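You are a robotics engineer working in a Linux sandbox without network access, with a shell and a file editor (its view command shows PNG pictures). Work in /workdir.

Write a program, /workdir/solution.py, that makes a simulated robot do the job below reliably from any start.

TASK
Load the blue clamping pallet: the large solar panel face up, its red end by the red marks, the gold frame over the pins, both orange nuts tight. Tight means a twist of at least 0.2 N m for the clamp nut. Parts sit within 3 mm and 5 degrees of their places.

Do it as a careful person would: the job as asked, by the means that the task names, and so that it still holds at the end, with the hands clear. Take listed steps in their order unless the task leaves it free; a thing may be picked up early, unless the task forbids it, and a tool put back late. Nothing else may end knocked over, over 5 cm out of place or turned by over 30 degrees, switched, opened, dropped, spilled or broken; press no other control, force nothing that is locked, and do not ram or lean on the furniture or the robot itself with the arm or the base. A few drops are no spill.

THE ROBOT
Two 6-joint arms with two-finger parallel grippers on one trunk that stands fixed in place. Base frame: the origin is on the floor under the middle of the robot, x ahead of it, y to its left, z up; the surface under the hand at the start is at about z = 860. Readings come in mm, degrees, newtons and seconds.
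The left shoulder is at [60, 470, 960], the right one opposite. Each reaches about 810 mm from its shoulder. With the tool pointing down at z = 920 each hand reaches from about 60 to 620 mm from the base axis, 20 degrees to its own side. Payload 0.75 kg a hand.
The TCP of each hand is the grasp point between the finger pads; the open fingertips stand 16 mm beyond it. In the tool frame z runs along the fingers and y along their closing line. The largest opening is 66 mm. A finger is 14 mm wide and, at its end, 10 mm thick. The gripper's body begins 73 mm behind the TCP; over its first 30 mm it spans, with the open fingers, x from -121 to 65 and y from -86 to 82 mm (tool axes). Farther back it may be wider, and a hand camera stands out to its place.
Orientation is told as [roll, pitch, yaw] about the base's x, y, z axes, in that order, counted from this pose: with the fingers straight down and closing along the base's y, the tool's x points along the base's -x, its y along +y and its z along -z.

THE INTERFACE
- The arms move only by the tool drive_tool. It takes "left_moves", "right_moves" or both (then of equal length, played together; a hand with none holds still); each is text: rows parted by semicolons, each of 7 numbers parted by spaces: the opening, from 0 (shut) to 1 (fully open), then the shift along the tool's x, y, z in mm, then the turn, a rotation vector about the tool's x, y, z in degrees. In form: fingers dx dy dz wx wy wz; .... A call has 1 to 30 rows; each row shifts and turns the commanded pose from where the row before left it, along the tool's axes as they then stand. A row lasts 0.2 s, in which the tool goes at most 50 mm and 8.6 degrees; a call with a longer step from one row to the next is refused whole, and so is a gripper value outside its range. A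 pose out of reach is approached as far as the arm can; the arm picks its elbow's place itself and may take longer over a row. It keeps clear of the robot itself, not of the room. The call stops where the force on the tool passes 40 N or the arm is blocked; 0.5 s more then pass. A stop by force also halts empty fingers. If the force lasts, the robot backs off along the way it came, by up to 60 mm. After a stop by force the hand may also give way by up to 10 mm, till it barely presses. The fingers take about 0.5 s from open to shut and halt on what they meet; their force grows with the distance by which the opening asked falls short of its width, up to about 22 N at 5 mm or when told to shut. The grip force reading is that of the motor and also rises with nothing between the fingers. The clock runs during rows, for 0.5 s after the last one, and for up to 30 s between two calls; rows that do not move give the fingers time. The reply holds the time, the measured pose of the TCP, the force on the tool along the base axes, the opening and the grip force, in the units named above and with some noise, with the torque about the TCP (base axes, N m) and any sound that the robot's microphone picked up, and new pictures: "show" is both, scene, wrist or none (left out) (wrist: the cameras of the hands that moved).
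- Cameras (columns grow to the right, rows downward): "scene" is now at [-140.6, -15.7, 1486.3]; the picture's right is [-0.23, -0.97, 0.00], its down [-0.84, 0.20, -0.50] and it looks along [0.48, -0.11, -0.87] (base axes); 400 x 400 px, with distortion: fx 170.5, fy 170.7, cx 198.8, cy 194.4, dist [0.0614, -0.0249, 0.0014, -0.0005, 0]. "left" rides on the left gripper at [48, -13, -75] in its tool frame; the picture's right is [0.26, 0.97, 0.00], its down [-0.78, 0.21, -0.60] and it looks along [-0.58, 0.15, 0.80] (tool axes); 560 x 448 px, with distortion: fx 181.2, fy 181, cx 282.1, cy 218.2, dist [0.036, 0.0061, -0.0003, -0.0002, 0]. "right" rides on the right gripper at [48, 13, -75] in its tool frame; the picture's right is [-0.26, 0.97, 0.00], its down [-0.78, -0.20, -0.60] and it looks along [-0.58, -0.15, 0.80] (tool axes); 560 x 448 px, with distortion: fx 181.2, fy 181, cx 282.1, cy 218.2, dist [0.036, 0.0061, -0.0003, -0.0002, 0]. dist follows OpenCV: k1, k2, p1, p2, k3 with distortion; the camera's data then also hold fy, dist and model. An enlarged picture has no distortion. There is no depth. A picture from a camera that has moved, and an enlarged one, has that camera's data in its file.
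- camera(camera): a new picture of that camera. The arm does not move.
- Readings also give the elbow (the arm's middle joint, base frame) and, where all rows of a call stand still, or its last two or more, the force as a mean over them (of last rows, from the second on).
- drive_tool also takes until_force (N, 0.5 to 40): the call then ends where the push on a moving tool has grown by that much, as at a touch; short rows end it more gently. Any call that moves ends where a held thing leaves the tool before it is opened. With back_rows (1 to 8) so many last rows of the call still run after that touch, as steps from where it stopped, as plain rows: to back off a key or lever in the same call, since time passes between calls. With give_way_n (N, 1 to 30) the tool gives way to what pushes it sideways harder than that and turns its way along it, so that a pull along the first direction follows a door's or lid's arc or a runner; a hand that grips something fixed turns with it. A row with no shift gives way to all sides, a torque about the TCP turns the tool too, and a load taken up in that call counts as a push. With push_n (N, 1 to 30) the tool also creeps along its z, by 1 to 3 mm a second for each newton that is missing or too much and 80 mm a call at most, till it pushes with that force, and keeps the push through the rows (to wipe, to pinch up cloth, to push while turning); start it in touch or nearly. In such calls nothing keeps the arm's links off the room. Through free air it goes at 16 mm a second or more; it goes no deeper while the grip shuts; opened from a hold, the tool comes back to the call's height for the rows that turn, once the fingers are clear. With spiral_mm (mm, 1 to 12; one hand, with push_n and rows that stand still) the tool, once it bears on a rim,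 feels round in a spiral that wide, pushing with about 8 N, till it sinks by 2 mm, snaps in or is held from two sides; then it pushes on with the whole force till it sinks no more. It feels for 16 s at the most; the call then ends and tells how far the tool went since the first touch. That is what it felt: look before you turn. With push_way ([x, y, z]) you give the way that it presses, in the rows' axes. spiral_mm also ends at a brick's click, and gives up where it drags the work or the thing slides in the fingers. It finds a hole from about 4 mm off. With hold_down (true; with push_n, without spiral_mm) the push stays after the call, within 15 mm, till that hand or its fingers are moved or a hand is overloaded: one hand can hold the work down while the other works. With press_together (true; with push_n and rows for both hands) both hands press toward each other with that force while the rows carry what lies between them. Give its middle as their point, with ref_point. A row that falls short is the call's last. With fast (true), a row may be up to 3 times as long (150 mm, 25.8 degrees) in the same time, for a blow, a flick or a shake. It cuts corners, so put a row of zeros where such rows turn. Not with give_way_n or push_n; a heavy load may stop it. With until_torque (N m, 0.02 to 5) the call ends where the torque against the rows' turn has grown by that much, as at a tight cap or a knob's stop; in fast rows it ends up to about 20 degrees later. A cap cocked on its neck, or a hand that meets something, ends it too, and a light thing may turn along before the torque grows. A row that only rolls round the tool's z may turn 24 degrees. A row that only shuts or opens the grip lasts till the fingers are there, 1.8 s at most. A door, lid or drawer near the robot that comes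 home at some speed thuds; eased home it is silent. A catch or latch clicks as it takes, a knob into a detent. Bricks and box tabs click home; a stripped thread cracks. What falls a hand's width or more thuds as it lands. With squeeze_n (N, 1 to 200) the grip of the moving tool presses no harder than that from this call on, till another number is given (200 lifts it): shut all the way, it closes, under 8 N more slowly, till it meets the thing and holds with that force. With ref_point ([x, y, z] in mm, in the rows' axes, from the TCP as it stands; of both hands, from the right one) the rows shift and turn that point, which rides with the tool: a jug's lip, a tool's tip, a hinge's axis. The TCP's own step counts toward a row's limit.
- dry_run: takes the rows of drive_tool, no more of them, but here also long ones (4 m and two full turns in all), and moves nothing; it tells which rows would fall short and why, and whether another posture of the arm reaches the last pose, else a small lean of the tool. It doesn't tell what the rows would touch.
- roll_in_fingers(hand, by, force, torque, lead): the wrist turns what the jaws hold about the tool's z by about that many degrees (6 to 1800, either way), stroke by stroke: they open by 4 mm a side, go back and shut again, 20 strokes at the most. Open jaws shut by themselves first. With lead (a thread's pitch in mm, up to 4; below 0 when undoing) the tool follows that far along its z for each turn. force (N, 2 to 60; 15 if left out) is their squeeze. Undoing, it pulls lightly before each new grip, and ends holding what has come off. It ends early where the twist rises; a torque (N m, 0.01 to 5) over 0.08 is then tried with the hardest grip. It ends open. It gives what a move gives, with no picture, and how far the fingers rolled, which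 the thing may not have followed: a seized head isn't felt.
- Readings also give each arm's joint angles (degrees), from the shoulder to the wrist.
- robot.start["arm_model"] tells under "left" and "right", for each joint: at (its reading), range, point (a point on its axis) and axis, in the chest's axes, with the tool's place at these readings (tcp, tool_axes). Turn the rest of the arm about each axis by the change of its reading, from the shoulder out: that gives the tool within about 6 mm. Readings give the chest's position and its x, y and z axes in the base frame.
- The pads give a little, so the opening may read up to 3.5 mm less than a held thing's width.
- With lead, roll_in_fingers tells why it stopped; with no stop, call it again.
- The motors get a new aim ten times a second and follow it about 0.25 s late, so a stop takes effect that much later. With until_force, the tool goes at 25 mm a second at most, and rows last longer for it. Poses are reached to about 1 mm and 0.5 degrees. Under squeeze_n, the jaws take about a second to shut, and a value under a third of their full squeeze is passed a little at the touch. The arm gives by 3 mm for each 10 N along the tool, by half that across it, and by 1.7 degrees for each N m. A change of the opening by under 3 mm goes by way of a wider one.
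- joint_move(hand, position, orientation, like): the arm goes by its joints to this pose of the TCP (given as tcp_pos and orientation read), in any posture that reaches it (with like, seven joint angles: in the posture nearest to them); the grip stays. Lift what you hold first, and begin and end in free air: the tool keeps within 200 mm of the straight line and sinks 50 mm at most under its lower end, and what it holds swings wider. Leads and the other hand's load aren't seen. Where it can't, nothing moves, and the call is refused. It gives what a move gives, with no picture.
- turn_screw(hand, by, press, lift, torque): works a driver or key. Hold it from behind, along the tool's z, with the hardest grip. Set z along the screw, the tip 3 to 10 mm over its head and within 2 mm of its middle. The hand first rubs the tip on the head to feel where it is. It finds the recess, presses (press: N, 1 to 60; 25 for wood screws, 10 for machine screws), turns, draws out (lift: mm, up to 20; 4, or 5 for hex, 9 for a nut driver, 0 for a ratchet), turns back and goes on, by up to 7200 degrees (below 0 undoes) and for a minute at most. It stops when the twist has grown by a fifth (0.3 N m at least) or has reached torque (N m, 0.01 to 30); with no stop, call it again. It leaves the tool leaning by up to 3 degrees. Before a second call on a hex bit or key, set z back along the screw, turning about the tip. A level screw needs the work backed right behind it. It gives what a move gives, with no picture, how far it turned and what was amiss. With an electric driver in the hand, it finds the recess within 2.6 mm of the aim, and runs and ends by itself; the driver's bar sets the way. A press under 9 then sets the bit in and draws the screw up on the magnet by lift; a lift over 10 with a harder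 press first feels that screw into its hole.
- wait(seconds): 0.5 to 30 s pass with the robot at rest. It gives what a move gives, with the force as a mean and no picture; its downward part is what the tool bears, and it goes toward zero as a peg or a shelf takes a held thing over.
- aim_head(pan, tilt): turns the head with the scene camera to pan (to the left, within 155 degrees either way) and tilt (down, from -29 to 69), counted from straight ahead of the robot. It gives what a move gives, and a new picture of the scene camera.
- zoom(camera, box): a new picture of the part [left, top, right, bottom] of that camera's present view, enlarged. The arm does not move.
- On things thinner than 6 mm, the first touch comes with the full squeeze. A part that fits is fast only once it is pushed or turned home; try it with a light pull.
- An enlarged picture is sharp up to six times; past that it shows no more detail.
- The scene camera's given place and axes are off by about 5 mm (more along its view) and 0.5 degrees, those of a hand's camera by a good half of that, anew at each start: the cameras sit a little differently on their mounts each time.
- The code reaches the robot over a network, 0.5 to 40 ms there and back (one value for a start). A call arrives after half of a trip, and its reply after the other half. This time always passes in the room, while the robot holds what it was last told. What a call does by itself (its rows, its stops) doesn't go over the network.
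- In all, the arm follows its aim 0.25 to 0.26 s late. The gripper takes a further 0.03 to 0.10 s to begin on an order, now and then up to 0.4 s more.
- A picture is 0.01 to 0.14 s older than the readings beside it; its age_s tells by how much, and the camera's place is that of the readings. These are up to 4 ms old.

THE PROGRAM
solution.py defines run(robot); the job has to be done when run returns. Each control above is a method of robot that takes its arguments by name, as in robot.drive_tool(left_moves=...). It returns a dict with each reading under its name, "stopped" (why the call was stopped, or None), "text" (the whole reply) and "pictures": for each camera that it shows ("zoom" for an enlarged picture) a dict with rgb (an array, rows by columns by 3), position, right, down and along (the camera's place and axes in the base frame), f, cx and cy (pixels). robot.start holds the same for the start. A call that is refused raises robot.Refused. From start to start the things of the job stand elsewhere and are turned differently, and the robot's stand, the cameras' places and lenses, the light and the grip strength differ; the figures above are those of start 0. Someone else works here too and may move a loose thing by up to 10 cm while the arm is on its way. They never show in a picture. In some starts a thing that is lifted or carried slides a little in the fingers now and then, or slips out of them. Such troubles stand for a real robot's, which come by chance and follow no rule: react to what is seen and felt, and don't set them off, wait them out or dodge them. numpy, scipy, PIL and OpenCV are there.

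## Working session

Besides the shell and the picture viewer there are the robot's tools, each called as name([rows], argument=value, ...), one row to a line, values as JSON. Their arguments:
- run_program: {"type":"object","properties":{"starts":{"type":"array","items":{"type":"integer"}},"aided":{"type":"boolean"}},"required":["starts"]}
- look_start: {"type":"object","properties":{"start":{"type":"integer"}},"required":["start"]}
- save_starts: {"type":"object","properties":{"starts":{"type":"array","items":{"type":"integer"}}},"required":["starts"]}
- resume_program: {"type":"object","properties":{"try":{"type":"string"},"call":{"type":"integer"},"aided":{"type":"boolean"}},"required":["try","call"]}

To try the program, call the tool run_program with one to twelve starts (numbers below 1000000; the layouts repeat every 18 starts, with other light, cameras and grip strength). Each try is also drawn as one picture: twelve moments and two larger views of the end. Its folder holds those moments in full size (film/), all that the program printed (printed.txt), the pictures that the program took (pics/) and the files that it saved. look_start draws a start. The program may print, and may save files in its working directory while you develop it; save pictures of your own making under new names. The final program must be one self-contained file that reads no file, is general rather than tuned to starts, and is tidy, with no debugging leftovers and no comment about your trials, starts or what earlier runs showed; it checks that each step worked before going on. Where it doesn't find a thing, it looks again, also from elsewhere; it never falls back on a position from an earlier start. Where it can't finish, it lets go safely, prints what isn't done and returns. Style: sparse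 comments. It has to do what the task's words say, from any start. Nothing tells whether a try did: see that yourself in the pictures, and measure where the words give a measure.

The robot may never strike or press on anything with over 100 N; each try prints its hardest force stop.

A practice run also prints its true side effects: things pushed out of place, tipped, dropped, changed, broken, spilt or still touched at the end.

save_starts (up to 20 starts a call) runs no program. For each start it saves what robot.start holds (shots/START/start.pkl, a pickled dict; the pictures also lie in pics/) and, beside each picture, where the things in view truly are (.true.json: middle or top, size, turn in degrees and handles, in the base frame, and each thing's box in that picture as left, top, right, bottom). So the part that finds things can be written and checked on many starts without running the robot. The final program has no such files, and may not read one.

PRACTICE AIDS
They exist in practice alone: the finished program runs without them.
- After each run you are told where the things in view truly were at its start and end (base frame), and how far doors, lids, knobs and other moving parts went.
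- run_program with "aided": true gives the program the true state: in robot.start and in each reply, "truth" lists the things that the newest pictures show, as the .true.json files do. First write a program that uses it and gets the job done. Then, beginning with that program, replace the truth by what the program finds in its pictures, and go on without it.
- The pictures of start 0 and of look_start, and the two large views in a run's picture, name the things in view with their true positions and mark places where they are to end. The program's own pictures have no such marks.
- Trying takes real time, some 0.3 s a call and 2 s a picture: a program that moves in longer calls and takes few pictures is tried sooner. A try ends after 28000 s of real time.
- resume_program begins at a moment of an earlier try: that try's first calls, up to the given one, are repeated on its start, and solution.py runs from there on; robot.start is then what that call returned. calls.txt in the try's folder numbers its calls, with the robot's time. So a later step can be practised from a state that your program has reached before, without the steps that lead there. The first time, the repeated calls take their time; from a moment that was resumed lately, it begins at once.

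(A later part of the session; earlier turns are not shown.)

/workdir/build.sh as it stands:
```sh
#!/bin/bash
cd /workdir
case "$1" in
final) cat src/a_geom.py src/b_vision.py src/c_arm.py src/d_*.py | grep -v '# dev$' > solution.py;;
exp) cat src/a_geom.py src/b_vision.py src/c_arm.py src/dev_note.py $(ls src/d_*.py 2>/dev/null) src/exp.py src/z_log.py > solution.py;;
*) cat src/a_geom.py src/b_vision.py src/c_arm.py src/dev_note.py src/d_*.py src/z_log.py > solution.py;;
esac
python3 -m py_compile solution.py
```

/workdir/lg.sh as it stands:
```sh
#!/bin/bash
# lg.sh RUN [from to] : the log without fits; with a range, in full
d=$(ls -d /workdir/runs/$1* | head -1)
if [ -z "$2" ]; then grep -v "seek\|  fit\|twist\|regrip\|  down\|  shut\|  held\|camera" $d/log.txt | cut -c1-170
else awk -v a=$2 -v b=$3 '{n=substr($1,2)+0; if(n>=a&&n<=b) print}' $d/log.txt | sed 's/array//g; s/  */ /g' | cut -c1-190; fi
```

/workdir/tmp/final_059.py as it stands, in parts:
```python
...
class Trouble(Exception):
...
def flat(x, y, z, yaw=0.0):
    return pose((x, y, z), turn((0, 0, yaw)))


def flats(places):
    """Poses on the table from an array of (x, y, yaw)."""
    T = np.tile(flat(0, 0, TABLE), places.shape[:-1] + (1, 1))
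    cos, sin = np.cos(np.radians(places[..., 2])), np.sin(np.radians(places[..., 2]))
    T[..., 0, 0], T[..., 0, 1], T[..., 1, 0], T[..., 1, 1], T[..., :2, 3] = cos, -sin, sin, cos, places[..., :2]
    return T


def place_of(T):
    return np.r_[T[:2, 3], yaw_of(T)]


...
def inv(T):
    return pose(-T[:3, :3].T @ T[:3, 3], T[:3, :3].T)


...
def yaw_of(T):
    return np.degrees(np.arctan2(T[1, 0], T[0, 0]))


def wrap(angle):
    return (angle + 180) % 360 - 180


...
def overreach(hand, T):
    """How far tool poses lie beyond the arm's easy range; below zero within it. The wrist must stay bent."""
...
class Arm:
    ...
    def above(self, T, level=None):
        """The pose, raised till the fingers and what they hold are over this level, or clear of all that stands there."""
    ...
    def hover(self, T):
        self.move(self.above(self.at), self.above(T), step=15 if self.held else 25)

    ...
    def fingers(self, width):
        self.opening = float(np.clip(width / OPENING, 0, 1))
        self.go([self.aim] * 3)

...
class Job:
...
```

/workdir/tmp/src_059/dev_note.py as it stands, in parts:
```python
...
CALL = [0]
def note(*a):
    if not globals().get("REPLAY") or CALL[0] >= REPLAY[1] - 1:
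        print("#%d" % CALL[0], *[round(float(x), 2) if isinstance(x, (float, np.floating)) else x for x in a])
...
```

```bash
cd /workdir && cat > tmp/exp_path.py <<'E'
REPLAY=None
DROP={"panel":3,"frame":2}
RNG=[None];FIRST={}
_insert=Job.insert
def insert(self,seat,*a):
    arm=self.arm;part=arm.held;b=self.bench
    if DROP.get(part.name,0):
        rng=RNG[0]
        a0=FIRST[part.name];a1=place_of(b.pallet.T@seat)
        now=yaw_of(part.T)
        for n in range(200):
            t=rng.uniform(0,1)
            p=a0+np.r_[a1[:2]-a0[:2],wrap(a1[2]-a0[2])]*t+rng.normal(0,1,3)*(4,4,6)
            if part.name=="panel" and DROP["panel"]==3 and n<100 and b.board.T is not None and TROUGH[0]:
                p=place_of(b.board.T@flat(rng.uniform(-40,40),rng.choice([-1,1])*rng.uniform(5,10),0,rng.uniform(-5,5)+rng.choice([0,180])))
            T=flats(p)@inv(arm.held_at)
            if overreach(arm.hand,arm.above(T))<10 and T[0,3]>b.front+35: break
        else: return _insert(self,seat,*a)
        DROP[part.name]-=1;note("DROP",part.name,p,t)
        arm.hover(T);arm.fingers(66)
        raise Trouble("the %s dropped"%part.name)
    return _insert(self,seat,*a)
Job.insert=insert
TROUGH=[False]
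_advance=Job.advance
def advance(self):
    b=self.bench
    if self.surveyed or b.panel.T is not None:
        for p in (b.panel,b.frame): FIRST.setdefault(p.name,place_of(p.T))
    if b.frame.done: print("TEST OK");raise SystemExit
    if CALL[0]>1500: print("TEST TOO LONG");raise SystemExit
    return _advance(self)
Job.advance=advance
_survey=Job.survey
def survey(self):
    _survey(self)
    for p in (self.bench.panel,self.bench.frame): FIRST.setdefault(p.name,place_of(p.T))
Job.survey=survey
_r0=run
def run(robot):
    RNG[0]=np.random.default_rng(int(1000*np.abs(robot.start["left_tcp_pos"]).sum()))
    TROUGH[0]=RNG[0].uniform()<0.6
    try: _r0(robot)
    except SystemExit: pass
E
cp tmp/exp_path.py src/exp.py && ./build.sh exp && python3 -c "import solution"
```

```text
(no output)
```

run_program(starts=[165,108,109,112,113,117,120,124])

```text
start 165: the program ran to its end; ended at 490 s after 415 calls; force stops 0; side effects: none; picture: runs/060_start165/film.png
truly, at the start (base frame, mm): clamping pallet middle [373.0, -69.0, 878.0], turned 17.0 degrees; large solar panel middle [308.0, -323.0, 875.0], turned 61.0 degrees; clamp frame middle [411.0, 69.0, 864.0], turned -11.0 degrees; clamp nut middle [395.0, 197.0, 867.0], turned 176.0 degrees; clamp nut middle [461.0, 155.0, 867.0], turned -3.0 degrees; ribbed parts board middle [331.0, -283.0, 867.0], turned -92.0 degrees; emergency stop button middle [575.0, -130.0, 939.0], slid to 0.0 (shut 0.0, open 8.0); main switch middle [575.0, -65.0, 923.0], turned to 90.0 degrees (shut 0.0, open 90.0); stopper switch middle [575.0, 100.0, 924.0], turned to 0.0 degrees (shut 0.0, open 90.0); belt switch middle [575.0, 155.0, 924.0], turned to 50.0 degrees (shut 0.0, open 100.0); clamp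 switch middle [575.0, 45.0, 924.0], turned to 0.0 degrees (shut 0.0, open 90.0); reset button middle [575.0, -10.0, 917.0], slid to -0.0 (shut 0.0, open 4.0); wiping sponge middle [550.0, -222.0, 871.0]; ink pad middle [553.0, -300.0, 865.0], turned -90.0 degrees; rubber stamp middle [555.0, -362.0, 890.0], turned -2.0 degrees
truly, at the end (base frame, mm): clamping pallet middle [337.0, -30.0, 878.0], turned 1.0 degrees; large solar panel middle [337.0, -29.0, 879.0], turned 1.0 degrees; clamp frame middle [337.0, -30.0, 885.0], turned 1.0 degrees; clamp nut middle [395.0, 197.0, 867.0], turned 176.0 degrees; clamp nut middle [461.0, 155.0, 867.0], turned -3.0 degrees; reset button middle [575.0, -10.0, 917.0], slid to -0.0 (shut 0.0, open 4.0); clamp switch middle [575.0, 45.0, 924.0], turned to 0.0 degrees (shut 0.0, open 90.0); ribbed parts board middle [328.0, -280.0, 867.0], turned -92.0 degrees; emergency stop button middle [575.0, -130.0, 939.0], slid to 0.0 (shut 0.0, open 8.0); stopper switch middle [575.0, 100.0, 924.0], turned to 0.0 degrees (shut 0.0, open 90.0); wiping sponge middle [550.0, -222.0, 871.0]; belt switch middle [575.0, 155.0, 924.0], turned to 50.0 degrees (shut 0.0, open 100.0); rubber stamp middle [555.0, -362.0, 890.0], turned -2.0 degrees; ink pad middle [553.0, -300.0, 865.0], turned -90.0 degrees; antistatic brush middle [692.0, -222.0, 869.0], turned 10.0 degrees; solar panel middle [750.0, -30.0, 861.0], turned -82.0 degrees
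truly, parts that move: emergency stop button slides from 0 (shut) to 8 (open) mm: 0 at the start, 0 to 0 on the way, 0 at the end; main switch turns from 0 (shut) to 90 (open) degrees: 90 at the start, 90 to 90 on the way, 90 at the end; stopper switch turns from 0 (shut) to 90 (open) degrees: 0 at the start, 0 to 0 on the way, 0 at the end; belt switch turns from 0 (shut) to 100 (open) degrees: 50 at the start, 50 to 50 on the way, 50 at the end; clamp switch turns from 0 (shut) to 90 (open) degrees: 0 at the start, 0 to 0 on the way, 0 at the end; reset button slides from 0 (shut) to 4 (open) mm: -0 at the start, -0 to -0 on the way, -0 at the end; supplies cupboard door turns from 0 (shut) to 110 (open) degrees: 0 at the start, 0 to 0 on the way, 0 at the end; test button slides from 0 (shut) to 4 (open) mm: -0 at the start, -0 to -0 on the way, -0 at the end
5 troubles: #43 right arm was stopped: stopped in row 13 (right hand): t | #107 panel dropped | #142 panel dropped | #236 frame dropped || TEST OK

start 108: the program ran to its end; ended at 515 s after 442 calls; force stops 0; side effects: none; picture: runs/060_start108/film.png
truly, at the start (base frame, mm): clamping pallet middle [358.0, -75.0, 878.0], turned 7.0 degrees; large solar panel middle [311.0, -206.0, 875.0], turned -82.0 degrees; clamp frame middle [420.0, 52.0, 864.0], turned -8.0 degrees; clamp nut middle [450.0, 145.0, 867.0], turned 6.0 degrees; clamp nut middle [434.0, 196.0, 867.0], turned -55.0 degrees; ribbed parts board middle [338.0, -259.0, 867.0], turned -92.0 degrees; belt switch middle [575.0, 155.0, 924.0], turned to 50.0 degrees (shut 0.0, open 100.0); stopper switch middle [575.0, 100.0, 924.0], turned to 0.0 degrees (shut 0.0, open 90.0); clamp switch middle [575.0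, 45.0, 924.0], turned to 0.0 degrees (shut 0.0, open 90.0); emergency stop button middle [575.0, -130.0, 939.0], slid to 0.0 (shut 0.0, open 8.0); main switch middle [575.0, -65.0, 923.0], turned to 90.0 degrees (shut 0.0, open 90.0); reset button middle [575.0, -10.0, 917.0], slid to -0.0 (shut 0.0, open 4.0); wiping sponge middle [550.0, -222.0, 871.0]; ink pad middle [553.0, -300.0, 865.0], turned -90.0 degrees; rubber stamp middle [555.0, -362.0, 890.0], turned -2.0 degrees
truly, at the end (base frame, mm): clamping pallet middle [332.0, -36.0, 878.0], turned -8.0 degrees; large solar panel middle [333.0, -36.0, 879.0], turned -8.0 degrees; clamp frame middle [333.0, -37.0, 885.0], turned -8.0 degrees; clamp nut middle [450.0, 145.0, 867.0], turned 6.0 degrees; clamp nut middle [434.0, 196.0, 867.0], turned -55.0 degrees; ribbed parts board middle [341.0, -257.0, 867.0], turned -93.0 degrees; clamp switch middle [575.0, 45.0, 924.0], turned to 0.0 degrees (shut 0.0, open 90.0); emergency stop button middle [575.0, -130.0, 939.0], slid to 0.0 (shut 0.0, open 8.0); stopper switch middle [575.0, 100.0, 924.0], turned to 0.0 degrees (shut 0.0, open 90.0); wiping sponge middle [550.0, -222.0, 871.0]; belt switch middle [575.0, 155.0, 924.0], turned to 50.0 degrees (shut 0.0, open 100.0); rubber stamp middle [555.0, -362.0, 890.0], turned -2.0 degrees; ink pad middle [553.0, -300.0, 865.0], turned -90.0 degrees; antistatic brush middle [692.0, -222.0, 869.0], turned 10.0 degrees; solar panel middle [750.0, -30.0, 861.0], turned -82.0 degrees; cracked solar panel middle [750.0, -120.0, 861.0], turned -70.0 degrees
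truly, parts that move: belt switch turns from 0 (shut) to 100 (open) degrees: 50 at the start, 50 to 50 on the way, 50 at the end; stopper switch turns from 0 (shut) to 90 (open) degrees: 0 at the start, 0 to 0 on the way, 0 at the end; clamp switch turns from 0 (shut) to 90 (open) degrees: 0 at the start, 0 to 0 on the way, 0 at the end; emergency stop button slides from 0 (shut) to 8 (open) mm: 0 at the start, 0 to 0 on the way, 0 at the end; main switch turns from 0 (shut) to 90 (open) degrees: 90 at the start, 90 to 90 on the way, 90 at the end; reset button slides from 0 (shut) to 4 (open) mm: -0 at the start, -0 to -0 on the way, -0 at the end; supplies cupboard door turns from 0 (shut) to 110 (open) degrees: 0 at the start, 0 to 0 on the way, 0 at the end; test button slides from 0 (shut) to 4 (open) mm: -0 at the start, -0 to -0 on the way, -0 at the end
6 troubles: #48 panel dropped | #88 panel dropped | #131 panel dropped | #252 frame dropped || TEST OK

start 109: the program ran to its end; ended at 1874 s after 707 calls; force stops 0; side effects: none; picture: runs/060_start109/film.png
truly, at the start (base frame, mm): clamping pallet middle [426.0, 39.0, 878.0], turned -78.0 degrees; large solar panel middle [403.0, -198.0, 872.0], turned 76.0 degrees; clamp frame middle [551.0, 50.0, 864.0], turned 79.0 degrees; clamp nut middle [447.0, 208.0, 867.0], turned -37.0 degrees; clamp nut middle [573.0, 273.0, 867.0], turned -64.0 degrees; ribbed parts board middle [453.0, -185.0, 867.0], turned -116.0 degrees; emergency stop button middle [675.0, -30.0, 939.0], slid to 0.0 (shut 0.0, open 8.0); wiping sponge middle [650.0, -122.0, 871.0]; main switch middle [675.0, 35.0, 923.0], turned to 90.0 degrees (shut 0.0, open 90.0); clamp switch middle [675.0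, 145.0, 924.0], turned to 0.0 degrees (shut 0.0, open 90.0); ink pad middle [653.0, -200.0, 865.0], turned -90.0 degrees; reset button middle [675.0, 90.0, 917.0], slid to -0.0 (shut 0.0, open 4.0); stopper switch middle [675.0, 200.0, 924.0], turned to 0.0 degrees (shut 0.0, open 90.0)
truly, at the end (base frame, mm): clamping pallet middle [426.0, 39.0, 878.0], turned -78.0 degrees; large solar panel middle [385.0, -130.0, 861.0], turned 65.0 degrees; clamp frame middle [551.0, 50.0, 864.0], turned 79.0 degrees; clamp nut middle [447.0, 208.0, 867.0], turned -37.0 degrees; clamp nut middle [573.0, 273.0, 867.0], turned -64.0 degrees; ribbed parts board middle [455.0, -184.0, 867.0], turned -115.0 degrees; rubber stamp middle [655.0, -262.0, 890.0], turned -2.0 degrees
truly, parts that move: emergency stop button slides from 0 (shut) to 8 (open) mm: 0 at the start, 0 to 0 on the way, 0 at the end; main switch turns from 0 (shut) to 90 (open) degrees: 90 at the start, 90 to 90 on the way, 90 at the end; clamp switch turns from 0 (shut) to 90 (open) degrees: 0 at the start, 0 to 0 on the way, 0 at the end; reset button slides from 0 (shut) to 4 (open) mm: -0 at the start, -0 to -0 on the way, -0 at the end; stopper switch turns from 0 (shut) to 90 (open) degrees: 0 at the start, 0 to 0 on the way, 0 at the end; belt switch turns from 0 (shut) to 100 (open) degrees: 50 at the start, 50 to 50 on the way, 50 at the end
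25 troubles: #46 panel dropped | #84 right arm was stopped: stopped in row 13 (right hand): t | #138 panel dropped | #388 panel cannot be freed || Not done: panel, frame, nut, nut. Last trouble: the panel cannot be freed.

start 112: the program ran to its end; ended at 626 s after 512 calls; force stops 0; side effects: none; picture: runs/060_start112/film.png
truly, at the start (base frame, mm): clamping pallet middle [552.0, -3.0, 878.0], turned -124.0 degrees; large solar panel middle [457.0, -212.0, 871.0], turned -21.0 degrees; clamp frame middle [565.0, 171.0, 864.0], turned 179.0 degrees; clamp nut middle [489.0, 254.0, 867.0], turned 125.0 degrees; clamp nut middle [423.0, 270.0, 867.0], turned -144.0 degrees; ribbed parts board middle [504.0, -215.0, 867.0], turned -88.0 degrees
truly, at the end (base frame, mm): clamping pallet middle [487.0, 55.0, 878.0], turned -170.0 degrees; large solar panel middle [488.0, 55.0, 879.0], turned -170.0 degrees; clamp frame middle [488.0, 55.0, 885.0], turned -170.0 degrees; clamp nut middle [489.0, 254.0, 867.0], turned 125.0 degrees; clamp nut middle [423.0, 270.0, 867.0], turned -144.0 degrees; reset button middle [725.0, 40.0, 917.0], slid to -0.0 (shut 0.0, open 4.0); clamp switch middle [725.0, 95.0, 924.0], turned to 0.0 degrees (shut 0.0, open 90.0); ribbed parts board middle [499.0, -191.0, 867.0], turned -88.0 degrees; main switch middle [725.0, -15.0, 923.0], turned to 90.0 degrees (shut 0.0, open 90.0); stopper switch middle [725.0, 150.0, 924.0], turned to 0.0 degrees (shut 0.0, open 90.0); emergency stop button middle [725.0, -80.0, 939.0], slid to 0.0 (shut 0.0, open 8.0); belt switch middle [725.0, 205.0, 924.0], turned to 50.0 degrees (shut 0.0, open 100.0); wiping sponge middle [700.0, -172.0, 871.0]; ink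 pad middle [703.0, -250.0, 865.0], turned -90.0 degrees; solar panel middle [900.0, 20.0, 861.0], turned -82.0 degrees; rubber stamp middle [705.0, -312.0, 890.0], turned -2.0 degrees
truly, parts that move: emergency stop button slides from 0 (shut) to 8 (open) mm: 0 at the start, 0 to 0 on the way, 0 at the end; main switch turns from 0 (shut) to 90 (open) degrees: 90 at the start, 90 to 90 on the way, 90 at the end; reset button slides from 0 (shut) to 4 (open) mm: -0 at the start, -0 to -0 on the way, -0 at the end; clamp switch turns from 0 (shut) to 90 (open) degrees: 0 at the start, 0 to 0 on the way, 0 at the end; stopper switch turns from 0 (shut) to 90 (open) degrees: 0 at the start, 0 to 0 on the way, 0 at the end; belt switch turns from 0 (shut) to 100 (open) degrees: 50 at the start, 50 to 50 on the way, 50 at the end; supplies cupboard door turns from 0 (shut) to 110 (open) degrees: 0 at the start, 0 to 0 on the way, 0 at the end; test button slides from 0 (shut) to 4 (open) mm: -0 at the start, -0 to -0 on the way, -0 at the end
5 troubles: #47 panel dropped | #172 panel dropped | #206 panel dropped | #331 frame dropped || TEST OK

start 113: the program ran to its end; ended at 577 s after 451 calls; force stops 0; side effects: none; picture: runs/060_start113/film.png
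truly, at the start (base frame, mm): clamping pallet middle [332.0, 39.0, 878.0], turned -114.0 degrees; large solar panel middle [338.0, -197.0, 869.0], turned 114.0 degrees; clamp frame middle [425.0, 211.0, 864.0], turned 174.0 degrees; clamp nut middle [287.0, 230.0, 867.0], turned 169.0 degrees; clamp nut middle [333.0, 290.0, 867.0], turned 87.0 degrees; belt switch middle [575.0, 255.0, 924.0], turned to 50.0 degrees (shut 0.0, open 100.0); ribbed parts board middle [393.0, -202.0, 867.0], turned -78.0 degrees; emergency stop button middle [575.0, -30.0, 939.0], slid to 0.0 (shut 0.0, open 8.0); main switch middle [575.0, 35.0, 923.0], turned to 90.0 degrees (shut 0.0, open 90.0); stopper switch middle [575.0, 200.0, 924.0], turned to 0.0 degrees (shut 0.0, open 90.0); reset button middle [575.0, 90.0, 917.0], slid to -0.0 (shut 0.0, open 4.0); wiping sponge middle [550.0, -122.0, 871.0]; clamp switch middle [575.0, 145.0, 924.0], turned to 0.0 degrees (shut 0.0, open 90.0); ink pad middle [553.0, -200.0, 865.0], turned -90.0 degrees
truly, at the end (base frame, mm): clamping pallet middle [332.0, 40.0, 878.0], turned -114.0 degrees; large solar panel middle [331.0, 40.0, 879.0], turned -114.0 degrees; clamp frame middle [332.0, 41.0, 885.0], turned -114.0 degrees; clamp nut middle [287.0, 230.0, 867.0], turned 169.0 degrees; clamp nut middle [333.0, 290.0, 867.0], turned 87.0 degrees; ribbed parts board middle [402.0, -180.0, 867.0], turned -79.0 degrees; emergency stop button middle [575.0, -30.0, 939.0], slid to 0.0 (shut 0.0, open 8.0); wiping sponge middle [550.0, -122.0, 871.0]; belt switch middle [575.0, 255.0, 924.0], turned to 50.0 degrees (shut 0.0, open 100.0); ink pad middle [553.0, -200.0, 865.0], turned -90.0 degrees; rubber stamp middle [555.0, -262.0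, 890.0], turned -2.0 degrees; antistatic brush middle [692.0, -122.0, 869.0], turned 10.0 degrees; solar panel middle [750.0, 70.0, 861.0], turned -82.0 degrees; cracked solar panel middle [750.0, -20.0, 861.0], turned -70.0 degrees; pass bin middle [680.0, -215.0, 877.0], turned -90.0 degrees
truly, parts that move: belt switch turns from 0 (shut) to 100 (open) degrees: 50 at the start, 50 to 50 on the way, 50 at the end; emergency stop button slides from 0 (shut) to 8 (open) mm: 0 at the start, 0 to 0 on the way, 0 at the end; main switch turns from 0 (shut) to 90 (open) degrees: 90 at the start, 90 to 90 on the way, 90 at the end; stopper switch turns from 0 (shut) to 90 (open) degrees: 0 at the start, 0 to 0 on the way, 0 at the end; reset button slides from 0 (shut) to 4 (open) mm: -0 at the start, -0 to -0 on the way, -0 at the end; clamp switch turns from 0 (shut) to 90 (open) degrees: 0 at the start, 0 to 0 on the way, 0 at the end; test button slides from 0 (shut) to 4 (open) mm: -0 at the start, -0 to -0 on the way, -0 at the end; supplies cupboard door turns from 0 (shut) to 110 (open) degrees: 0 at the start, 0 to 0 on the way, 0 at the end
8 troubles: #42 fingers did not get down beside the panel | #75 fingers did not get down beside the panel | #112 panel dropped | #190 panel dropped || TEST OK

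start 117: the program ran to its end; ended at 668 s after 542 calls; force stops 0; side effects: none; picture: runs/060_start117/film.png
truly, at the start (base frame, mm): clamping pallet middle [474.0, 65.0, 878.0], turned 15.0 degrees; large solar panel middle [428.0, -95.0, 871.0], turned -149.0 degrees; clamp frame middle [478.0, 246.0, 864.0], turned 16.0 degrees; clamp nut middle [399.0, 375.0, 867.0], turned -143.0 degrees; clamp nut middle [494.0, 444.0, 867.0], turned 171.0 degrees; ribbed parts board middle [492.0, -122.0, 867.0], turned -71.0 degrees; emergency stop button middle [675.0, 20.0, 939.0], slid to 0.0 (shut 0.0, open 8.0); wiping sponge middle [650.0, -72.0, 871.0]; main switch middle [675.0, 85.0, 923.0], turned to 90.0 degrees (shut 0.0, open 90.0); ink pad middle [653.0, -150.0, 865.0], turned -90.0 degrees; rubber stamp middle [655.0, -212.0, 890.0], turned -2.0 degrees
truly, at the end (base frame, mm): clamping pallet middle [419.0, 121.0, 878.0], turned 0.0 degrees; large solar panel middle [419.0, 121.0, 879.0], turned 0.0 degrees; clamp frame middle [420.0, 121.0, 885.0], turned 1.0 degrees; clamp nut middle [399.0, 375.0, 867.0], turned -143.0 degrees; clamp nut middle [494.0, 444.0, 867.0], turned 171.0 degrees; reset button middle [675.0, 140.0, 917.0], slid to -0.0 (shut 0.0, open 4.0); main switch middle [675.0, 85.0, 923.0], turned to 90.0 degrees (shut 0.0, open 90.0); ribbed parts board middle [492.0, -122.0, 867.0], turned -71.0 degrees; clamp switch middle [675.0, 195.0, 924.0], turned to 0.0 degrees (shut 0.0, open 90.0); emergency stop button middle [675.0, 20.0, 939.0], slid to 0.0 (shut 0.0, open 8.0); stopper switch middle [675.0, 250.0, 924.0], turned to 0.0 degrees (shut 0.0, open 90.0); wiping sponge middle [650.0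, -72.0, 871.0]; belt switch middle [675.0, 305.0, 924.0], turned to 50.0 degrees (shut 0.0, open 100.0); ink pad middle [653.0, -150.0, 865.0], turned -90.0 degrees; rubber stamp middle [655.0, -212.0, 890.0], turned -2.0 degrees; antistatic brush middle [792.0, -72.0, 869.0], turned 10.0 degrees
truly, parts that move: emergency stop button slides from 0 (shut) to 8 (open) mm: 0 at the start, 0 to 0 on the way, 0 at the end; main switch turns from 0 (shut) to 90 (open) degrees: 90 at the start, 90 to 90 on the way, 90 at the end; reset button slides from 0 (shut) to 4 (open) mm: -0 at the start, -0 to -0 on the way, -0 at the end; belt switch turns from 0 (shut) to 100 (open) degrees: 50 at the start, 50 to 50 on the way, 50 at the end; stopper switch turns from 0 (shut) to 90 (open) degrees: 0 at the start, 0 to 0 on the way, 0 at the end; clamp switch turns from 0 (shut) to 90 (open) degrees: 0 at the start, 0 to 0 on the way, 0 at the end; test button slides from 0 (shut) to 4 (open) mm: -0 at the start, -0 to -0 on the way, -0 at the end
10 troubles: #96 panel dropped | #132 panel dropped | #177 panel dropped | #224 panel needs another grip || TEST OK

start 120: the program ran to its end; ended at 662 s after 518 calls; force stops 0; side effects: none; picture: runs/060_start120/film.png
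truly, at the start (base frame, mm): clamping pallet middle [407.0, 50.0, 878.0], turned -176.0 degrees; large solar panel middle [281.0, -129.0, 864.0], turned -149.0 degrees; clamp frame middle [417.0, 184.0, 864.0], turned 149.0 degrees; clamp nut middle [294.0, 137.0, 867.0], turned -153.0 degrees; clamp nut middle [305.0, 218.0, 867.0], turned 65.0 degrees; ribbed parts board middle [362.0, -121.0, 867.0], turned -84.0 degrees; emergency stop button middle [575.0, 20.0, 939.0], slid to 0.0 (shut 0.0, open 8.0); wiping sponge middle [550.0, -72.0, 871.0]; main switch middle [575.0, 85.0, 923.0], turned to 90.0 degrees (shut 0.0, open 90.0); clamp switch middle [575.0, 195.0, 924.0], turned to 0.0 degrees (shut 0.0, open 90.0); ink pad middle [553.0, -150.0, 865.0], turned -90.0 degrees; stopper switch middle [575.0, 250.0, 924.0], turned to 0.0 degrees (shut 0.0, open 90.0); reset button middle [575.0, 140.0, 917.0], slid to -0.0 (shut 0.0, open 4.0); rubber stamp middle [555.0, -212.0, 890.0], turned -2.0 degrees; belt switch middle [575.0, 305.0, 924.0], turned to 50.0 degrees (shut 0.0, open 100.0)
truly, at the end (base frame, mm): clamping pallet middle [394.0, 80.0, 878.0], turned 155.0 degrees; large solar panel middle [394.0, 79.0, 879.0], turned 155.0 degrees; clamp frame middle [394.0, 79.0, 885.0], turned 155.0 degrees; clamp nut middle [296.0, 141.0, 867.0], turned -143.0 degrees; clamp nut middle [305.0, 218.0, 867.0], turned 65.0 degrees; main switch middle [575.0, 85.0, 923.0], turned to 90.0 degrees (shut 0.0, open 90.0); reset button middle [575.0, 140.0, 917.0], slid to -0.0 (shut 0.0, open 4.0); emergency stop button middle [575.0, 20.0, 939.0], slid to 0.0 (shut 0.0, open 8.0); clamp switch middle [575.0, 195.0, 924.0], turned to 0.0 degrees (shut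 0.0, open 90.0); ribbed parts board middle [362.0, -123.0, 867.0], turned -84.0 degrees; wiping sponge middle [550.0, -72.0, 871.0]; stopper switch middle [575.0, 250.0, 924.0], turned to 0.0 degrees (shut 0.0, open 90.0); ink pad middle [553.0, -150.0, 865.0], turned -90.0 degrees; belt switch middle [575.0, 305.0, 924.0], turned to 50.0 degrees (shut 0.0, open 100.0); rubber stamp middle [555.0, -212.0, 890.0], turned -2.0 degrees; antistatic brush middle [692.0, -72.0, 869.0], turned 10.0 degrees
truly, parts that move: emergency stop button slides from 0 (shut) to 8 (open) mm: 0 at the start, 0 to 0 on the way, 0 at the end; main switch turns from 0 (shut) to 90 (open) degrees: 90 at the start, 90 to 90 on the way, 90 at the end; clamp switch turns from 0 (shut) to 90 (open) degrees: 0 at the start, 0 to 0 on the way, 0 at the end; stopper switch turns from 0 (shut) to 90 (open) degrees: 0 at the start, 0 to 0 on the way, 0 at the end; reset button slides from 0 (shut) to 4 (open) mm: -0 at the start, -0 to -0 on the way, -0 at the end; belt switch turns from 0 (shut) to 100 (open) degrees: 50 at the start, 50 to 50 on the way, 50 at the end; test button slides from 0 (shut) to 4 (open) mm: -0 at the start, -0 to -0 on the way, -0 at the end
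8 troubles: #53 right arm was stopped: stopped in row 16 (right hand): t | #68 panel cannot be brought to the pallet | #170 panel dropped | #220 panel is not where it was || TEST OK

start 124: the program ran to its end; ended at 506 s after 405 calls; force stops 0; side effects: none; picture: runs/060_start124/film.png
truly, at the start (base frame, mm): clamping pallet middle [376.0, 121.0, 878.0], turned -148.0 degrees; large solar panel middle [400.0, -38.0, 869.0], turned -92.0 degrees; clamp frame middle [351.0, 278.0, 864.0], turned 160.0 degrees; clamp nut middle [372.0, 414.0, 867.0], turned 83.0 degrees; clamp nut middle [475.0, 316.0, 867.0], turned -120.0 degrees; rubber stamp middle [555.0, -212.0, 890.0], turned -2.0 degrees; ink pad middle [553.0, -150.0, 865.0], turned -90.0 degrees; belt switch middle [575.0, 305.0, 924.0], turned to 50.0 degrees (shut 0.0, open 100.0); stopper switch middle [575.0, 250.0, 924.0], turned to 0.0 degrees (shut 0.0, open 90.0); ribbed parts board middle [363.0, -96.0, 867.0], turned -59.0 degrees; clamp switch middle [575.0, 195.0, 924.0], turned to 0.0 degrees (shut 0.0, open 90.0); reset button middle [575.0, 140.0, 917.0], slid to -0.0 (shut 0.0, open 4.0); pass bin middle [680.0, -165.0, 877.0], turned -90.0 degrees
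truly, at the end (base frame, mm): clamping pallet middle [287.0, 96.0, 878.0], turned -88.0 degrees; large solar panel middle [287.0, 96.0, 879.0], turned -88.0 degrees; clamp frame middle [286.0, 96.0, 885.0], turned -88.0 degrees; clamp nut middle [372.0, 414.0, 867.0], turned 83.0 degrees; clamp nut middle [475.0, 316.0, 867.0], turned -120.0 degrees; ribbed parts board middle [363.0, -96.0, 867.0], turned -59.0 degrees; main switch middle [575.0, 85.0, 923.0], turned to 90.0 degrees (shut 0.0, open 90.0); reset button middle [575.0, 140.0, 917.0], slid to -0.0 (shut 0.0, open 4.0); emergency stop button middle [575.0, 20.0, 939.0], slid to 0.0 (shut 0.0, open 8.0); clamp switch middle [575.0, 195.0, 924.0], turned to 0.0 degrees (shut 0.0, open 90.0); wiping sponge middle [550.0, -72.0, 871.0]; stopper switch middle [575.0, 250.0, 924.0], turned to 0.0 degrees (shut 0.0, open 90.0); belt switch middle [575.0, 305.0, 924.0], turned to 50.0 degrees (shut 0.0, open 100.0); ink pad middle [553.0, -150.0, 865.0], turned -90.0 degrees; rubber stamp middle [555.0, -212.0, 890.0], turned -2.0 degrees
truly, parts that move: belt switch turns from 0 (shut) to 100 (open) degrees: 50 at the start, 50 to 50 on the way, 50 at the end; stopper switch turns from 0 (shut) to 90 (open) degrees: 0 at the start, 0 to 0 on the way, 0 at the end; clamp switch turns from 0 (shut) to 90 (open) degrees: 0 at the start, 0 to 0 on the way, 0 at the end; reset button slides from 0 (shut) to 4 (open) mm: -0 at the start, -0 to -0 on the way, -0 at the end; emergency stop button slides from 0 (shut) to 8 (open) mm: 0 at the start, 0 to 0 on the way, 0 at the end; main switch turns from 0 (shut) to 90 (open) degrees: 90 at the start, 90 to 90 on the way, 90 at the end; test button slides from 0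 (shut) to 4 (open) mm: -0 at the start, -0 to -0 on the way, -0 at the end; supplies cupboard door turns from 0 (shut) to 110 (open) degrees: 0 at the start, 0 to 0 on the way, 0 at the end
6 troubles: #63 panel dropped | #108 panel is not where it was | #146 panel dropped | #225 panel dropped || TEST OK
```

```bash
cd /workdir; for s in 109 112 113; do echo == $s; grep "DROP\|PUSH\|SLIDE\|SHIFT\|TROUBLE\|TAKE\|TIP\|PLAN\|slides" runs/060_start$s/log.txt | sed 's/  */ /g' | cut -c1-130 | head -34; done
```

```text
== 109
#20 TAKE panel right 244 [ 8. 0. -4.41 12.97 9.96 1.13]
#44 DROP panel [414.99 -74.93 -9.05] 0.53
#46 TROUBLE the panel dropped
#61 PLAN panel [1150.21 170.96]
#61 SHIFT panel right 43 [416.76 -75.01 -1.87] [ 556. -221.46 -121.87]
#61 TAKE panel right 43 [ -27. 0. -1.83 -15.61 10.91 -178.38]
#84 TROUBLE the right arm was stopped: stopped in row 13 (right hand): the held thing left the tool; the commanded pose is now the
#109 TAKE panel right 292 [ 8. 0. 3.5 46.59 -0. 173.87]
#135 DROP panel [ 403.27 -199.74 75.87] 0.0
#138 TROUBLE the panel dropped
#153 PLAN panel [1253.47 inf inf]
#153 slides 176.79
#153 SLIDE panel right 0 [ 378.66 -199.07 2.86 63.26 -6.88 3.08] [ 7.34 87.61 0. ]
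#197 PLAN panel [1205.52 inf inf]
#197 slides 266.38
#197 SLIDE panel right 0 [ 388.25 -114.1 0.37 64.7 -0.46 0.01] [ -2.25 -17.37 0. ]
#224 PLAN panel [1193.72 inf inf]
#224 slides 329.2
#224 SLIDE panel right 0 [ 385.53 -130.38 0.32 64.67 -0.51 0.01] [ 0.47 18.92 0. ]
#253 PLAN panel [1209.67 inf inf]
#253 slides 245.33
#253 SLIDE panel right 0 [ 388.83 -113.21 1.28 64.42 -0.55 -0.28] [ -2.83 -18.26 0. ]
#279 PLAN panel [1173.17 inf inf]
#279 slides 342.3
#279 SLIDE panel right 0 [ 383.04 -128.05 -0.15 64.46 -0.47 -0.06] [ 2.96 16.59 0. ]
#307 PLAN panel [1203.35 inf inf]
#307 slides 259.13
#307 SLIDE panel right 0 [ 388.5 -112.55 0.4 64.26 -0.38 -0.21] [ -2.5 -18.92 0. ]
#333 PLAN panel [1197.27 inf inf]
#333 slides 340.49
#333 SLIDE panel right 0 [ 383.21 -129.64 -0.22 64.51 -0.41 -0.03] [ 2.79 18.17 0. ]
#360 PLAN panel [1194.42 inf inf]
#360 slides 277.17
#360 SLIDE panel right 0 [ 388.92 -113.51 -0.63 64.3 -0.33 -0.27] [ -2.92 -17.95 0. ]
== 112
#23 TAKE panel right 352 [ 16. 0. 3.5 46.59 -0. 173.87]
#45 DROP panel [ 491.45 -203.47 -83.45] 0.53
#47 TROUBLE the panel dropped
#62 PLAN panel [1334.43 inf inf]
#62 PUSH panel right 0 [ 485.9 -203.5 13.18 -84.93 12.31 0.77] [-4. 68.38 0. ] [ 490.13 -259.94 867.5 ]
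#100 PLAN panel [1330.52 inf inf]
#100 PUSH panel right 15 [ 487.58 -139.15 11.42 -87.54 11.24 0.72] [ 3.27 -117.48 0. ] [486.32 -82.98 867.5 ]
#148 TAKE panel right 353 [ 16. 0. 0.45 -46.04 10.51 -171.82]
#170 DROP panel [ 540.35 -18.2 -125.24] 0.91
#172 TROUBLE the panel dropped
#186 TAKE panel right 412 [ 27. 0. 3.5 46.59 -0. 173.87]
#204 DROP panel [ 529.19 -40.58 -114.81] 0.8
#206 TROUBLE the panel dropped
#221 TAKE panel right 412 [ 27. 0. 3.5 46.59 -0. 173.87]
#267 PLAN frame [ 183.69 2218.7 ]
#267 SHIFT pallet right 19 [ 544.51 -0.98 -124.02] [ 478. 58.54 -169.02]
#267 TAKE pallet right 19 [ 35. 0. 16.11 55.62 -0. 171.19]
#301 TAKE frame left 107 [ 0. 0. 3.89 31.26 -0. 177.27]
#329 DROP frame [522.43 114.6 176.83] 0.53
#331 TROUBLE the frame dropped
#345 PLAN frame [1210.98 202.97]
#345 SHIFT frame left 46 [ 522.66 104.31 -174.76] [ 498. 178.54 -174.76]
#345 TAKE frame left 46 [-55. 0. -0.97 30.84 15.3 174.91]
#389 TAKE frame left 107 [ 0. 0. 3.89 31.26 -0. 177.27]
#412 DROP frame [537.02 119.08 171.67] 0.45
#414 TROUBLE the frame dropped
#428 PLAN frame [1261.89 172.71]
#428 SHIFT frame left 46 [532.18 121.49 178.94] [508. 178.54 178.94]
#428 TAKE frame left 46 [-55. 0. -0.97 30.84 15.3 174.91]
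#468 TAKE frame left 107 [ 0. 0. 3.89 31.26 -0. 177.27]
== 113
#20 TAKE panel right 223 [ 0. 0. -1.83 -15.61 10.91 -178.38]
#42 TROUBLE the fingers did not get down beside the panel
#57 TAKE panel right 163 [ -8. 0. -1.83 -15.61 10.91 -178.38]
#75 TROUBLE the fingers did not get down beside the panel
#90 TAKE panel right 222 [ 0. 0. 1.22 15.69 -0. 179.32]
#110 DROP panel [ 382.84 -159.66 99.35] 0.87
#112 TROUBLE the panel dropped
#127 PLAN panel [1130.91 inf inf]
#127 PUSH panel right 0 [ 393.9 -157.49 13.47 98.88 12.7 2.46] [-8.71 50.38 -0. ] [ 406.38 -212.55 867.5 ]
#164 TAKE panel right 341 [ 16. 0. -1.83 15.61 10.91 178.38]
#188 DROP panel [ 330.98 -161.68 134.39] 0.15
#190 TROUBLE the panel dropped
#205 TAKE panel right 222 [ 0. 0. 1.22 15.69 -0. 179.32]
#228 DROP panel [338.23 33.09 257.87] 0.99
#230 TROUBLE the panel dropped
#251 TAKE panel left 187 [0. 0. 0. 0. 0. 0.]
#301 TAKE frame left 97 [ 0. 0. 1.5 0. 0. 180. ]
#325 DROP frame [335.7 53.17 232.69] 0.92
#327 TROUBLE the frame dropped
#341 TAKE frame left 67 [0. 0. 1.5 0. 0. 0. ]
#363 DROP frame [405.43 192.27 180.32] 0.08
#365 TROUBLE the frame dropped
#379 TAKE frame left 67 [0. 0. 1.5 0. 0. 0. ]
#381 TROUBLE the frame is not where it was
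#395 TAKE frame left 97 [ 0. 0. 1.5 0. 0. 180. ]
```

```bash
cd /workdir && ./lg.sh 060_start112 58 148 | grep "board\|slide\|fit panel" | cut -c1-90 | head -42;  ./lg.sh 060_start113 120 164 | grep "board\|slide\|fit panel" | cut -c1-90;  ./lg.sh 060_start109 150 200 | grep "fit" | grep -v nut| cut -c1-90
```

```text
#60 fit panel 14 477 1.0 [ 484.96 -204.58 12.58 -84.94 12.38 0.79] [0.06 0.22 0.2 0.14 0.1
#61 fit panel 15 477 1.0 [ 485.9 -203.5 13.18 -84.93 12.31 0.77] [0.07 0.22 0.21 0.14 0.19
#62 seek board [(0.55, ([ 495.56, -213.14, 0. , -87.05]))]
#62 fit board 16 210 0.88 [ 492.54 -215.6 3.17 -86.65 -2.95 -0.35] [0.13 0.22 0.45 0.3 0.3
#64 fit panel 17 508 0.89 [ 485.43 -205.27 12.24 -84.85 12.38 0.42] [0.03 0.07 0.09 0.13 0
#73 slide [ 488.46 -262.41 881.15] [-2. -1.4 2.6]
#74 slide [ 487.94 -258.03 881.57] [-12.1 -7.8 0.8]
#75 slide [ 489.39 -251.74 881.56] [-12.9 -7.7 -1.3]
#76 slide [ 488.13 -246.71 881.83] [-10.8 -5.5 -0.2]
#77 slide [ 487.2 -241.41 881.03] [-13.1 -8.2 -0.9]
#78 slide [ 487.16 -235.64 881.19] [-12.7 -7.4 -0.5]
#79 slide [ 488.1 -230.47 881.7 ] [-13.3 -7.2 -1.5]
#80 slide [ 487.83 -227.67 881.96] [-11.4 -7.6 -1.1]
#81 slide [ 487.62 -221.84 881.36] [-12.7 -7.8 -0.2]
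#82 slide [ 488.39 -215.36 884.46] [-12.9 -9.2 -0.9]
#83 slide [ 486.28 -209.51 884.96] [-1.8 -1.9 2.8]
#84 slide [ 486.1 -207.58 881.47] [-10.1 -7.7 3.8]
#85 slide [ 487.34 -206.17 881.71] [-12. -10.3 3.4]
#86 slide [ 484.87 -197.34 881.51] [-12.7 -10.7 0.3]
#87 slide [ 484.37 -190.69 880.8 ] [-13. -10.6 2.8]
#93 fit panel 17 894 0.9 [ 487.77 -141.47 14.9 -87.99 11.84 0.22] [0.64 2.81 1.85 0.29 0.3
#93 seek board [(0.55, ([ 495., -190., 0., 90.])), (0.33, ([ 499., -240., 0., -85.])), (0.
#93 fit board 17 321 0.88 [ 495.76 -190.39 0.7 92.47 -1.74 -0.25] [0.56 0.94 0.99 0.27 0.4
#98 fit panel 20 476 1.0 [ 486.79 -140.26 11.07 -87.59 11.33 0.77] [0.09 0.24 0.25 0.15 0.
#99 fit panel 21 472 0.99 [ 487.58 -139.15 11.42 -87.54 11.24 0.72] [0.1 0.25 0.25 0.15 0.
#100 seek board [(0.64, ([ 490.76, -185.39, 0. , 90.47]))]
#100 fit board 22 195 0.78 [ 490.73 -185.73 2.55 91.6 -1.82 0.64] [0.22 0.15 0.28 0.21 0.4
#102 fit panel 23 472 0.99 [ 487.15 -139.92 11.2 -87.51 11.18 0.63] [0.03 0.1 0.11 0.11 0.
#111 slide [480.04 -88.88 880.91] [-5.6 -5.7 -1.8]
#112 slide [482.41 -90.74 881.07] [13.4 11.8 -1.9]
#113 slide [484.16 -95.8 885.91] [13.3 12.7 -0.6]
#114 slide [ 482.85 -101.01 883.58] [13.4 11.8 -1.8]
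#115 slide [ 484.06 -105.66 883.63] [13.5 12.3 -1.3]
#116 slide [ 483.92 -111.39 885.6 ] [12.7 11.7 -0.7]
#117 slide [ 484. -116.88 885.79] [12.9 11.6 -1. ]
#118 slide [ 484.61 -122.23 884.71] [12.8 11.5 -1.1]
#119 slide [ 484.58 -125.22 885.68] [13.1 10.7 -1.4]
#120 slide [ 484.34 -132. 883.8 ] [13.2 10.9 -1.6]
#121 slide [ 484.32 -137.32 884. ] [13. 10.5 -1.3]
#122 slide [ 484.22 -142.11 884.65] [12. 9.3 -1.4]
#123 slide [ 483.98 -146.3 884.5 ] [12.4 9.8 -1.8]
#124 slide [ 483.28 -152.21 883.59] [12.4 8.6 -0.8]
#120 fit panel 27 710 0.86 [ 378.22 -159.95 5.18 99.52 13.77 3.16] [1.21 3.23 2.62 0.35 0.
#120 seek board [(0.6, ([ 391., -196., 0., -80.])), (0.53, ([ 211., -416., 0., 155.])), (0
#120 fit board 27 378 0.9 [ 389.38 -194.84 0.79 -78.6 -0.88 0.02] [0.45 0.67 0.91 0.23 0.2
#125 fit panel 30 480 0.97 [ 393.82 -158.79 12.99 98.8 12.74 2.48] [0.1 0.31 0.27 0.16 0.2
#126 fit panel 31 480 0.97 [ 393.9 -157.49 13.47 98.88 12.7 2.46] [0.11 0.31 0.27 0.16 0.2
#127 seek board [(0.46, ([ 410.38, -195.84, 0. , -80.6 ]))]
#127 fit board 32 202 0.83 [ 408.5 -195.53 4.08 -80.19 -1.97 0.25] [0.18 0.17 0.29 0.19 0.
#129 fit panel 33 569 0.96 [ 392.94 -158.5 12.91 98.77 13.09 2.9 ] [0.03 0.08 0.12 0.16 0.
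#140 slide [ 406.55 -214.07 881.76] [8.5 6.7 0.6]
#141 slide [ 404.02 -211.27 881.76] [-8.3 -7.9 1.4]
#142 slide [ 404.02 -203.83 881.67] [-10.6 -8.4 -0.4]
#143 slide [ 404.86 -197.94 885.43] [-6.5 -6.2 -2.2]
#144 slide [ 402.09 -193.5 882.07] [-4.8 -4.6 2.4]
#145 slide [ 401.01 -189.42 881.05] [-10.1 -9. -0.6]
#146 slide [ 399.52 -184.41 882.63] [-10.3 -8.9 -0.3]
#147 slide [ 399.77 -180.34 881.44] [-9.4 -9.6 -0.5]
#148 slide [ 399.16 -175.91 882.89] [-4.7 -5.1 0.2]
#149 slide [ 398.95 -171.51 881.81] [-10. -9.6 1.4]
#150 slide [ 398.47 -167.71 881.5 ] [-10.1 -10.2 -0.3]
#151 slide [ 395.89 -162.77 881.34] [-9.4 -9.4 -0.1]
#157 fit panel 33 1015 0.85 [ 376.75 -113.32 4.66 100.04 11.88 2.64] [0.75 2.2 1.9 0.33 0.
#157 seek board [(0.72, ([ 389., -182., 0., -80.])), (0.53, ([ 211., -416., 0., 155.])), (
#157 fit board 33 388 0.89 [ 387.79 -180.25 0.71 -78.65 -0.87 -0.01] [0.44 0.67 0.91 0.22 
#162 fit panel 36 460 0.93 [ 392.51 -112.15 12.21 99.35 11. 2.19] [0.12 0.3 0.28 0.17 0.21
#163 fit panel 37 458 0.92 [ 392.62 -110.83 12.18 99.39 11.03 2.19] [0.12 0.3 0.28 0.17 0.
#164 seek board [(0.62, ([ 406.79, -181.25, 0. , -80.65]))]
#164 fit board 38 195 0.78 [ 406.54 -180.83 3.23 -79.28 -0.61 -1.06] [0.24 0.18 0.29 0.26 
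#151 fit panel 35 421 0.88 [ 377.8 -202.52 2.56 63.16 -6.86 3.09] [0.17 0.08 0.34 0.42 0.2
#152 fit panel 36 421 0.88 [ 378.66 -199.07 2.86 63.26 -6.88 3.08] [0.17 0.07 0.33 0.4 0.2
#153 fit board 37 193 0.78 [ 451.95 -184.99 3.69 65.28 -0.59 0.2 ] [0.26 0.28 0.4 0.19 0.1
#155 fit panel 38 533 0.9 [ 378.36 -200.09 2.25 63.35 -6.6 3.06] [0.04 0.04 0.19 0.59 0.32
#190 fit pallet 38 452 0.84 [435.15 39.43 0.09 -77.38 -0.3 0.25] [0.24 0.83 0.92 0.23 0.31
#190 fit frame 38 454 0.93 [ 560.41 50.63 0.34 -100.04 -0.57 0.23] [0.3 0.95 0.89 0.29 0.3
#190 fit panel 38 896 0.9 [ 395.95 -114.88 2.33 64.81 -0.41 0.67] [0.49 1.96 2.42 0.42 0.6
#190 fit board 38 382 0.88 [ 465.34 -182.94 0.92 65.36 -1.97 1.16] [0.31 0.89 0.98 0.24 0.
#192 fit pallet 39 370 0.77 [428.61 40.42 0.81 -78.34 -0.29 -0.12] [0.09 0.18 0.28 0.24 0.
#193 fit pallet 40 366 0.77 [427.38 37.78 0.24 -78.41 0.11 0.22] [0.06 0.12 0.18 0.16 0.13
#195 fit panel 41 421 0.88 [ 387.68 -117.33 -0.28 64.6 -0.39 0.03] [0.19 0.1 0.36 0.38 0.2
#196 fit panel 42 421 0.88 [ 388.25 -114.1 0.37 64.7 -0.46 0.01] [0.19 0.09 0.34 0.36 0.21
#197 fit board 43 222 0.8 [ 454.26 -182.38 2.11 65.25 -1.84 0.5 ] [0.08 0.26 0.37 0.23 0.2
#199 fit panel 44 417 0.87 [ 387.84 -115.15 -1.43 64.69 -0.29 0.19] [0.06 0.06 0.25 0.49 0
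```

```bash
cd /workdir && for s in 117 120 124 108 165; do echo == $s; grep "DROP\|PUSH\|SLIDE\|SHIFT\|TROUBLE\|TIP\|slides" runs/060_start$s/log.txt | sed 's/  */ /g' | cut -c1-110 | grep -v dropped | head -24; done
```

```text
== 117
#25 SHIFT panel right 217 [ 423.46 -87.89 -148.74] [369. -59.26 -88.74]
#94 DROP panel [470.14 47.89 0.29] 0.98
#130 DROP panel [452.83 4.82 -42.12] 0.63
#175 DROP panel [457.88 17.61 -24.56] 0.71
#192 SHIFT pallet left 12 [467.51 69.92 14.9 ] [419. 120.74 -0.1 ]
#224 TROUBLE the panel needs another grip
#228 SHIFT panel right 72 [451.03 -5.96 15.91] [369. 0.74 95.91]
#254 TROUBLE the right arm was stopped: stopped in row 14 (right hand): the held thing left the tool; the comm
#337 TROUBLE the frame is not held
#373 TROUBLE the left arm was stopped: stopped in row 5 (left hand): the held thing left the tool; the command
#412 DROP frame [456.01 215.05 15.81] 0.24
#447 TROUBLE the left arm was stopped: stopped in row 5 (left hand): the held thing left the tool; the command
#481 DROP frame [459.05 225.95 23.5 ] 0.08
== 120
#52 DROP panel [ 412.87 42.07 -171.08] 0.96
#53 TROUBLE the right arm was stopped: stopped in row 16 (right hand): the held thing left the tool; the comma
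#68 TROUBLE the panel cannot be brought to the pallet
#83 slides 463.8
#83 SLIDE panel right 0 [ 374.88 -20.87 0.77 -176.52 -0.25 -0.48] [-95.88 -4.15 0. ]
#168 DROP panel [ 395.11 10.41 -169.42] 0.82
#185 SHIFT pallet left 6 [ 413.22 47.78 -176.7 ] [ 329. 64.97 -161.7 ]
#220 TROUBLE the panel is not where it was
#269 DROP panel [ 308.39 -14.36 -157.85] 0.59
#286 SHIFT pallet left 15 [ 332.21 67.99 -160.59] [ 399. 74.97 -205.59]
#385 TROUBLE the frame is not where it was
#421 DROP frame [397.66 84.41 154.82] 0.87
#422 TROUBLE the left arm was stopped: stopped in row 13 (left hand): the held thing left the tool; the comman
#459 DROP frame [397.9 74.78 160.59] 0.94
== 124
#61 DROP panel [ 403.18 67.39 -135.34] 0.69
#78 SHIFT pallet left 0 [ 387.84 117.62 -148.95] [296. 93.84 -88.95]
#108 TROUBLE the panel is not where it was
#144 DROP panel [337.93 41.08 -93. ] 0.56
#161 slides 10.79
#161 SLIDE panel left 0 [345.2 51.46 10.44 -87.08 25.11 1.37] [60.8 32.37 0. ]
#223 DROP panel [365.05 16.33 -90.77] 0.41
#315 DROP frame [321.74 169.29 227.47] 0.6
#353 DROP frame [344.62 238.82 173.46] 0.19
== 108
#46 DROP panel [ 327.05 -222.04 -87.83] 0.72
#86 DROP panel [ 333.49 -153.34 -52.43] 0.44
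#129 DROP panel [349.86 -90.71 -6.73] 0.9
#196 SHIFT pallet right 0 [354.38 -75.78 7.14] [327. -33.95 -7.86]
#250 DROP frame [409.66 34.06 -5.67] 0.06
#294 DROP frame [374.99 14.05 -6.96] 0.47
#310 SHIFT frame left 133 [380.28 21.12 -7.6 ] [347. 136.05 -67.6 ]
#336 TROUBLE the left arm was stopped: stopped in row 5 (left hand): the held thing left the tool; the command
#350 SHIFT frame left 133 [380.53 17.44 -9.77] [337. 76.05 -9.77]
== 165
#42 DROP panel [ 348.09 -157.06 32.02] 0.67
#43 TROUBLE the right arm was stopped: stopped in row 13 (right hand): the held thing left the tool; the comma
#58 SHIFT pallet right 0 [370.01 -70.03 15.92] [333. -32.54 0.92]
#105 DROP panel [ 316.7 -178.48 21.98] 0.53
#140 DROP panel [ 323.75 -116.4 13.89] 0.72
#234 DROP frame [331.17 -33.89 8.33] 0.96
#250 SHIFT frame left 2 [336.66 23.99 -0.1 ] [343. 77.46 -0.1 ]
#312 DROP frame [375.05 5.31 -7.91] 0.54
#328 SHIFT frame left 133 [376.5 26.07 -2.66] [363. 77.46 -2.66]
```

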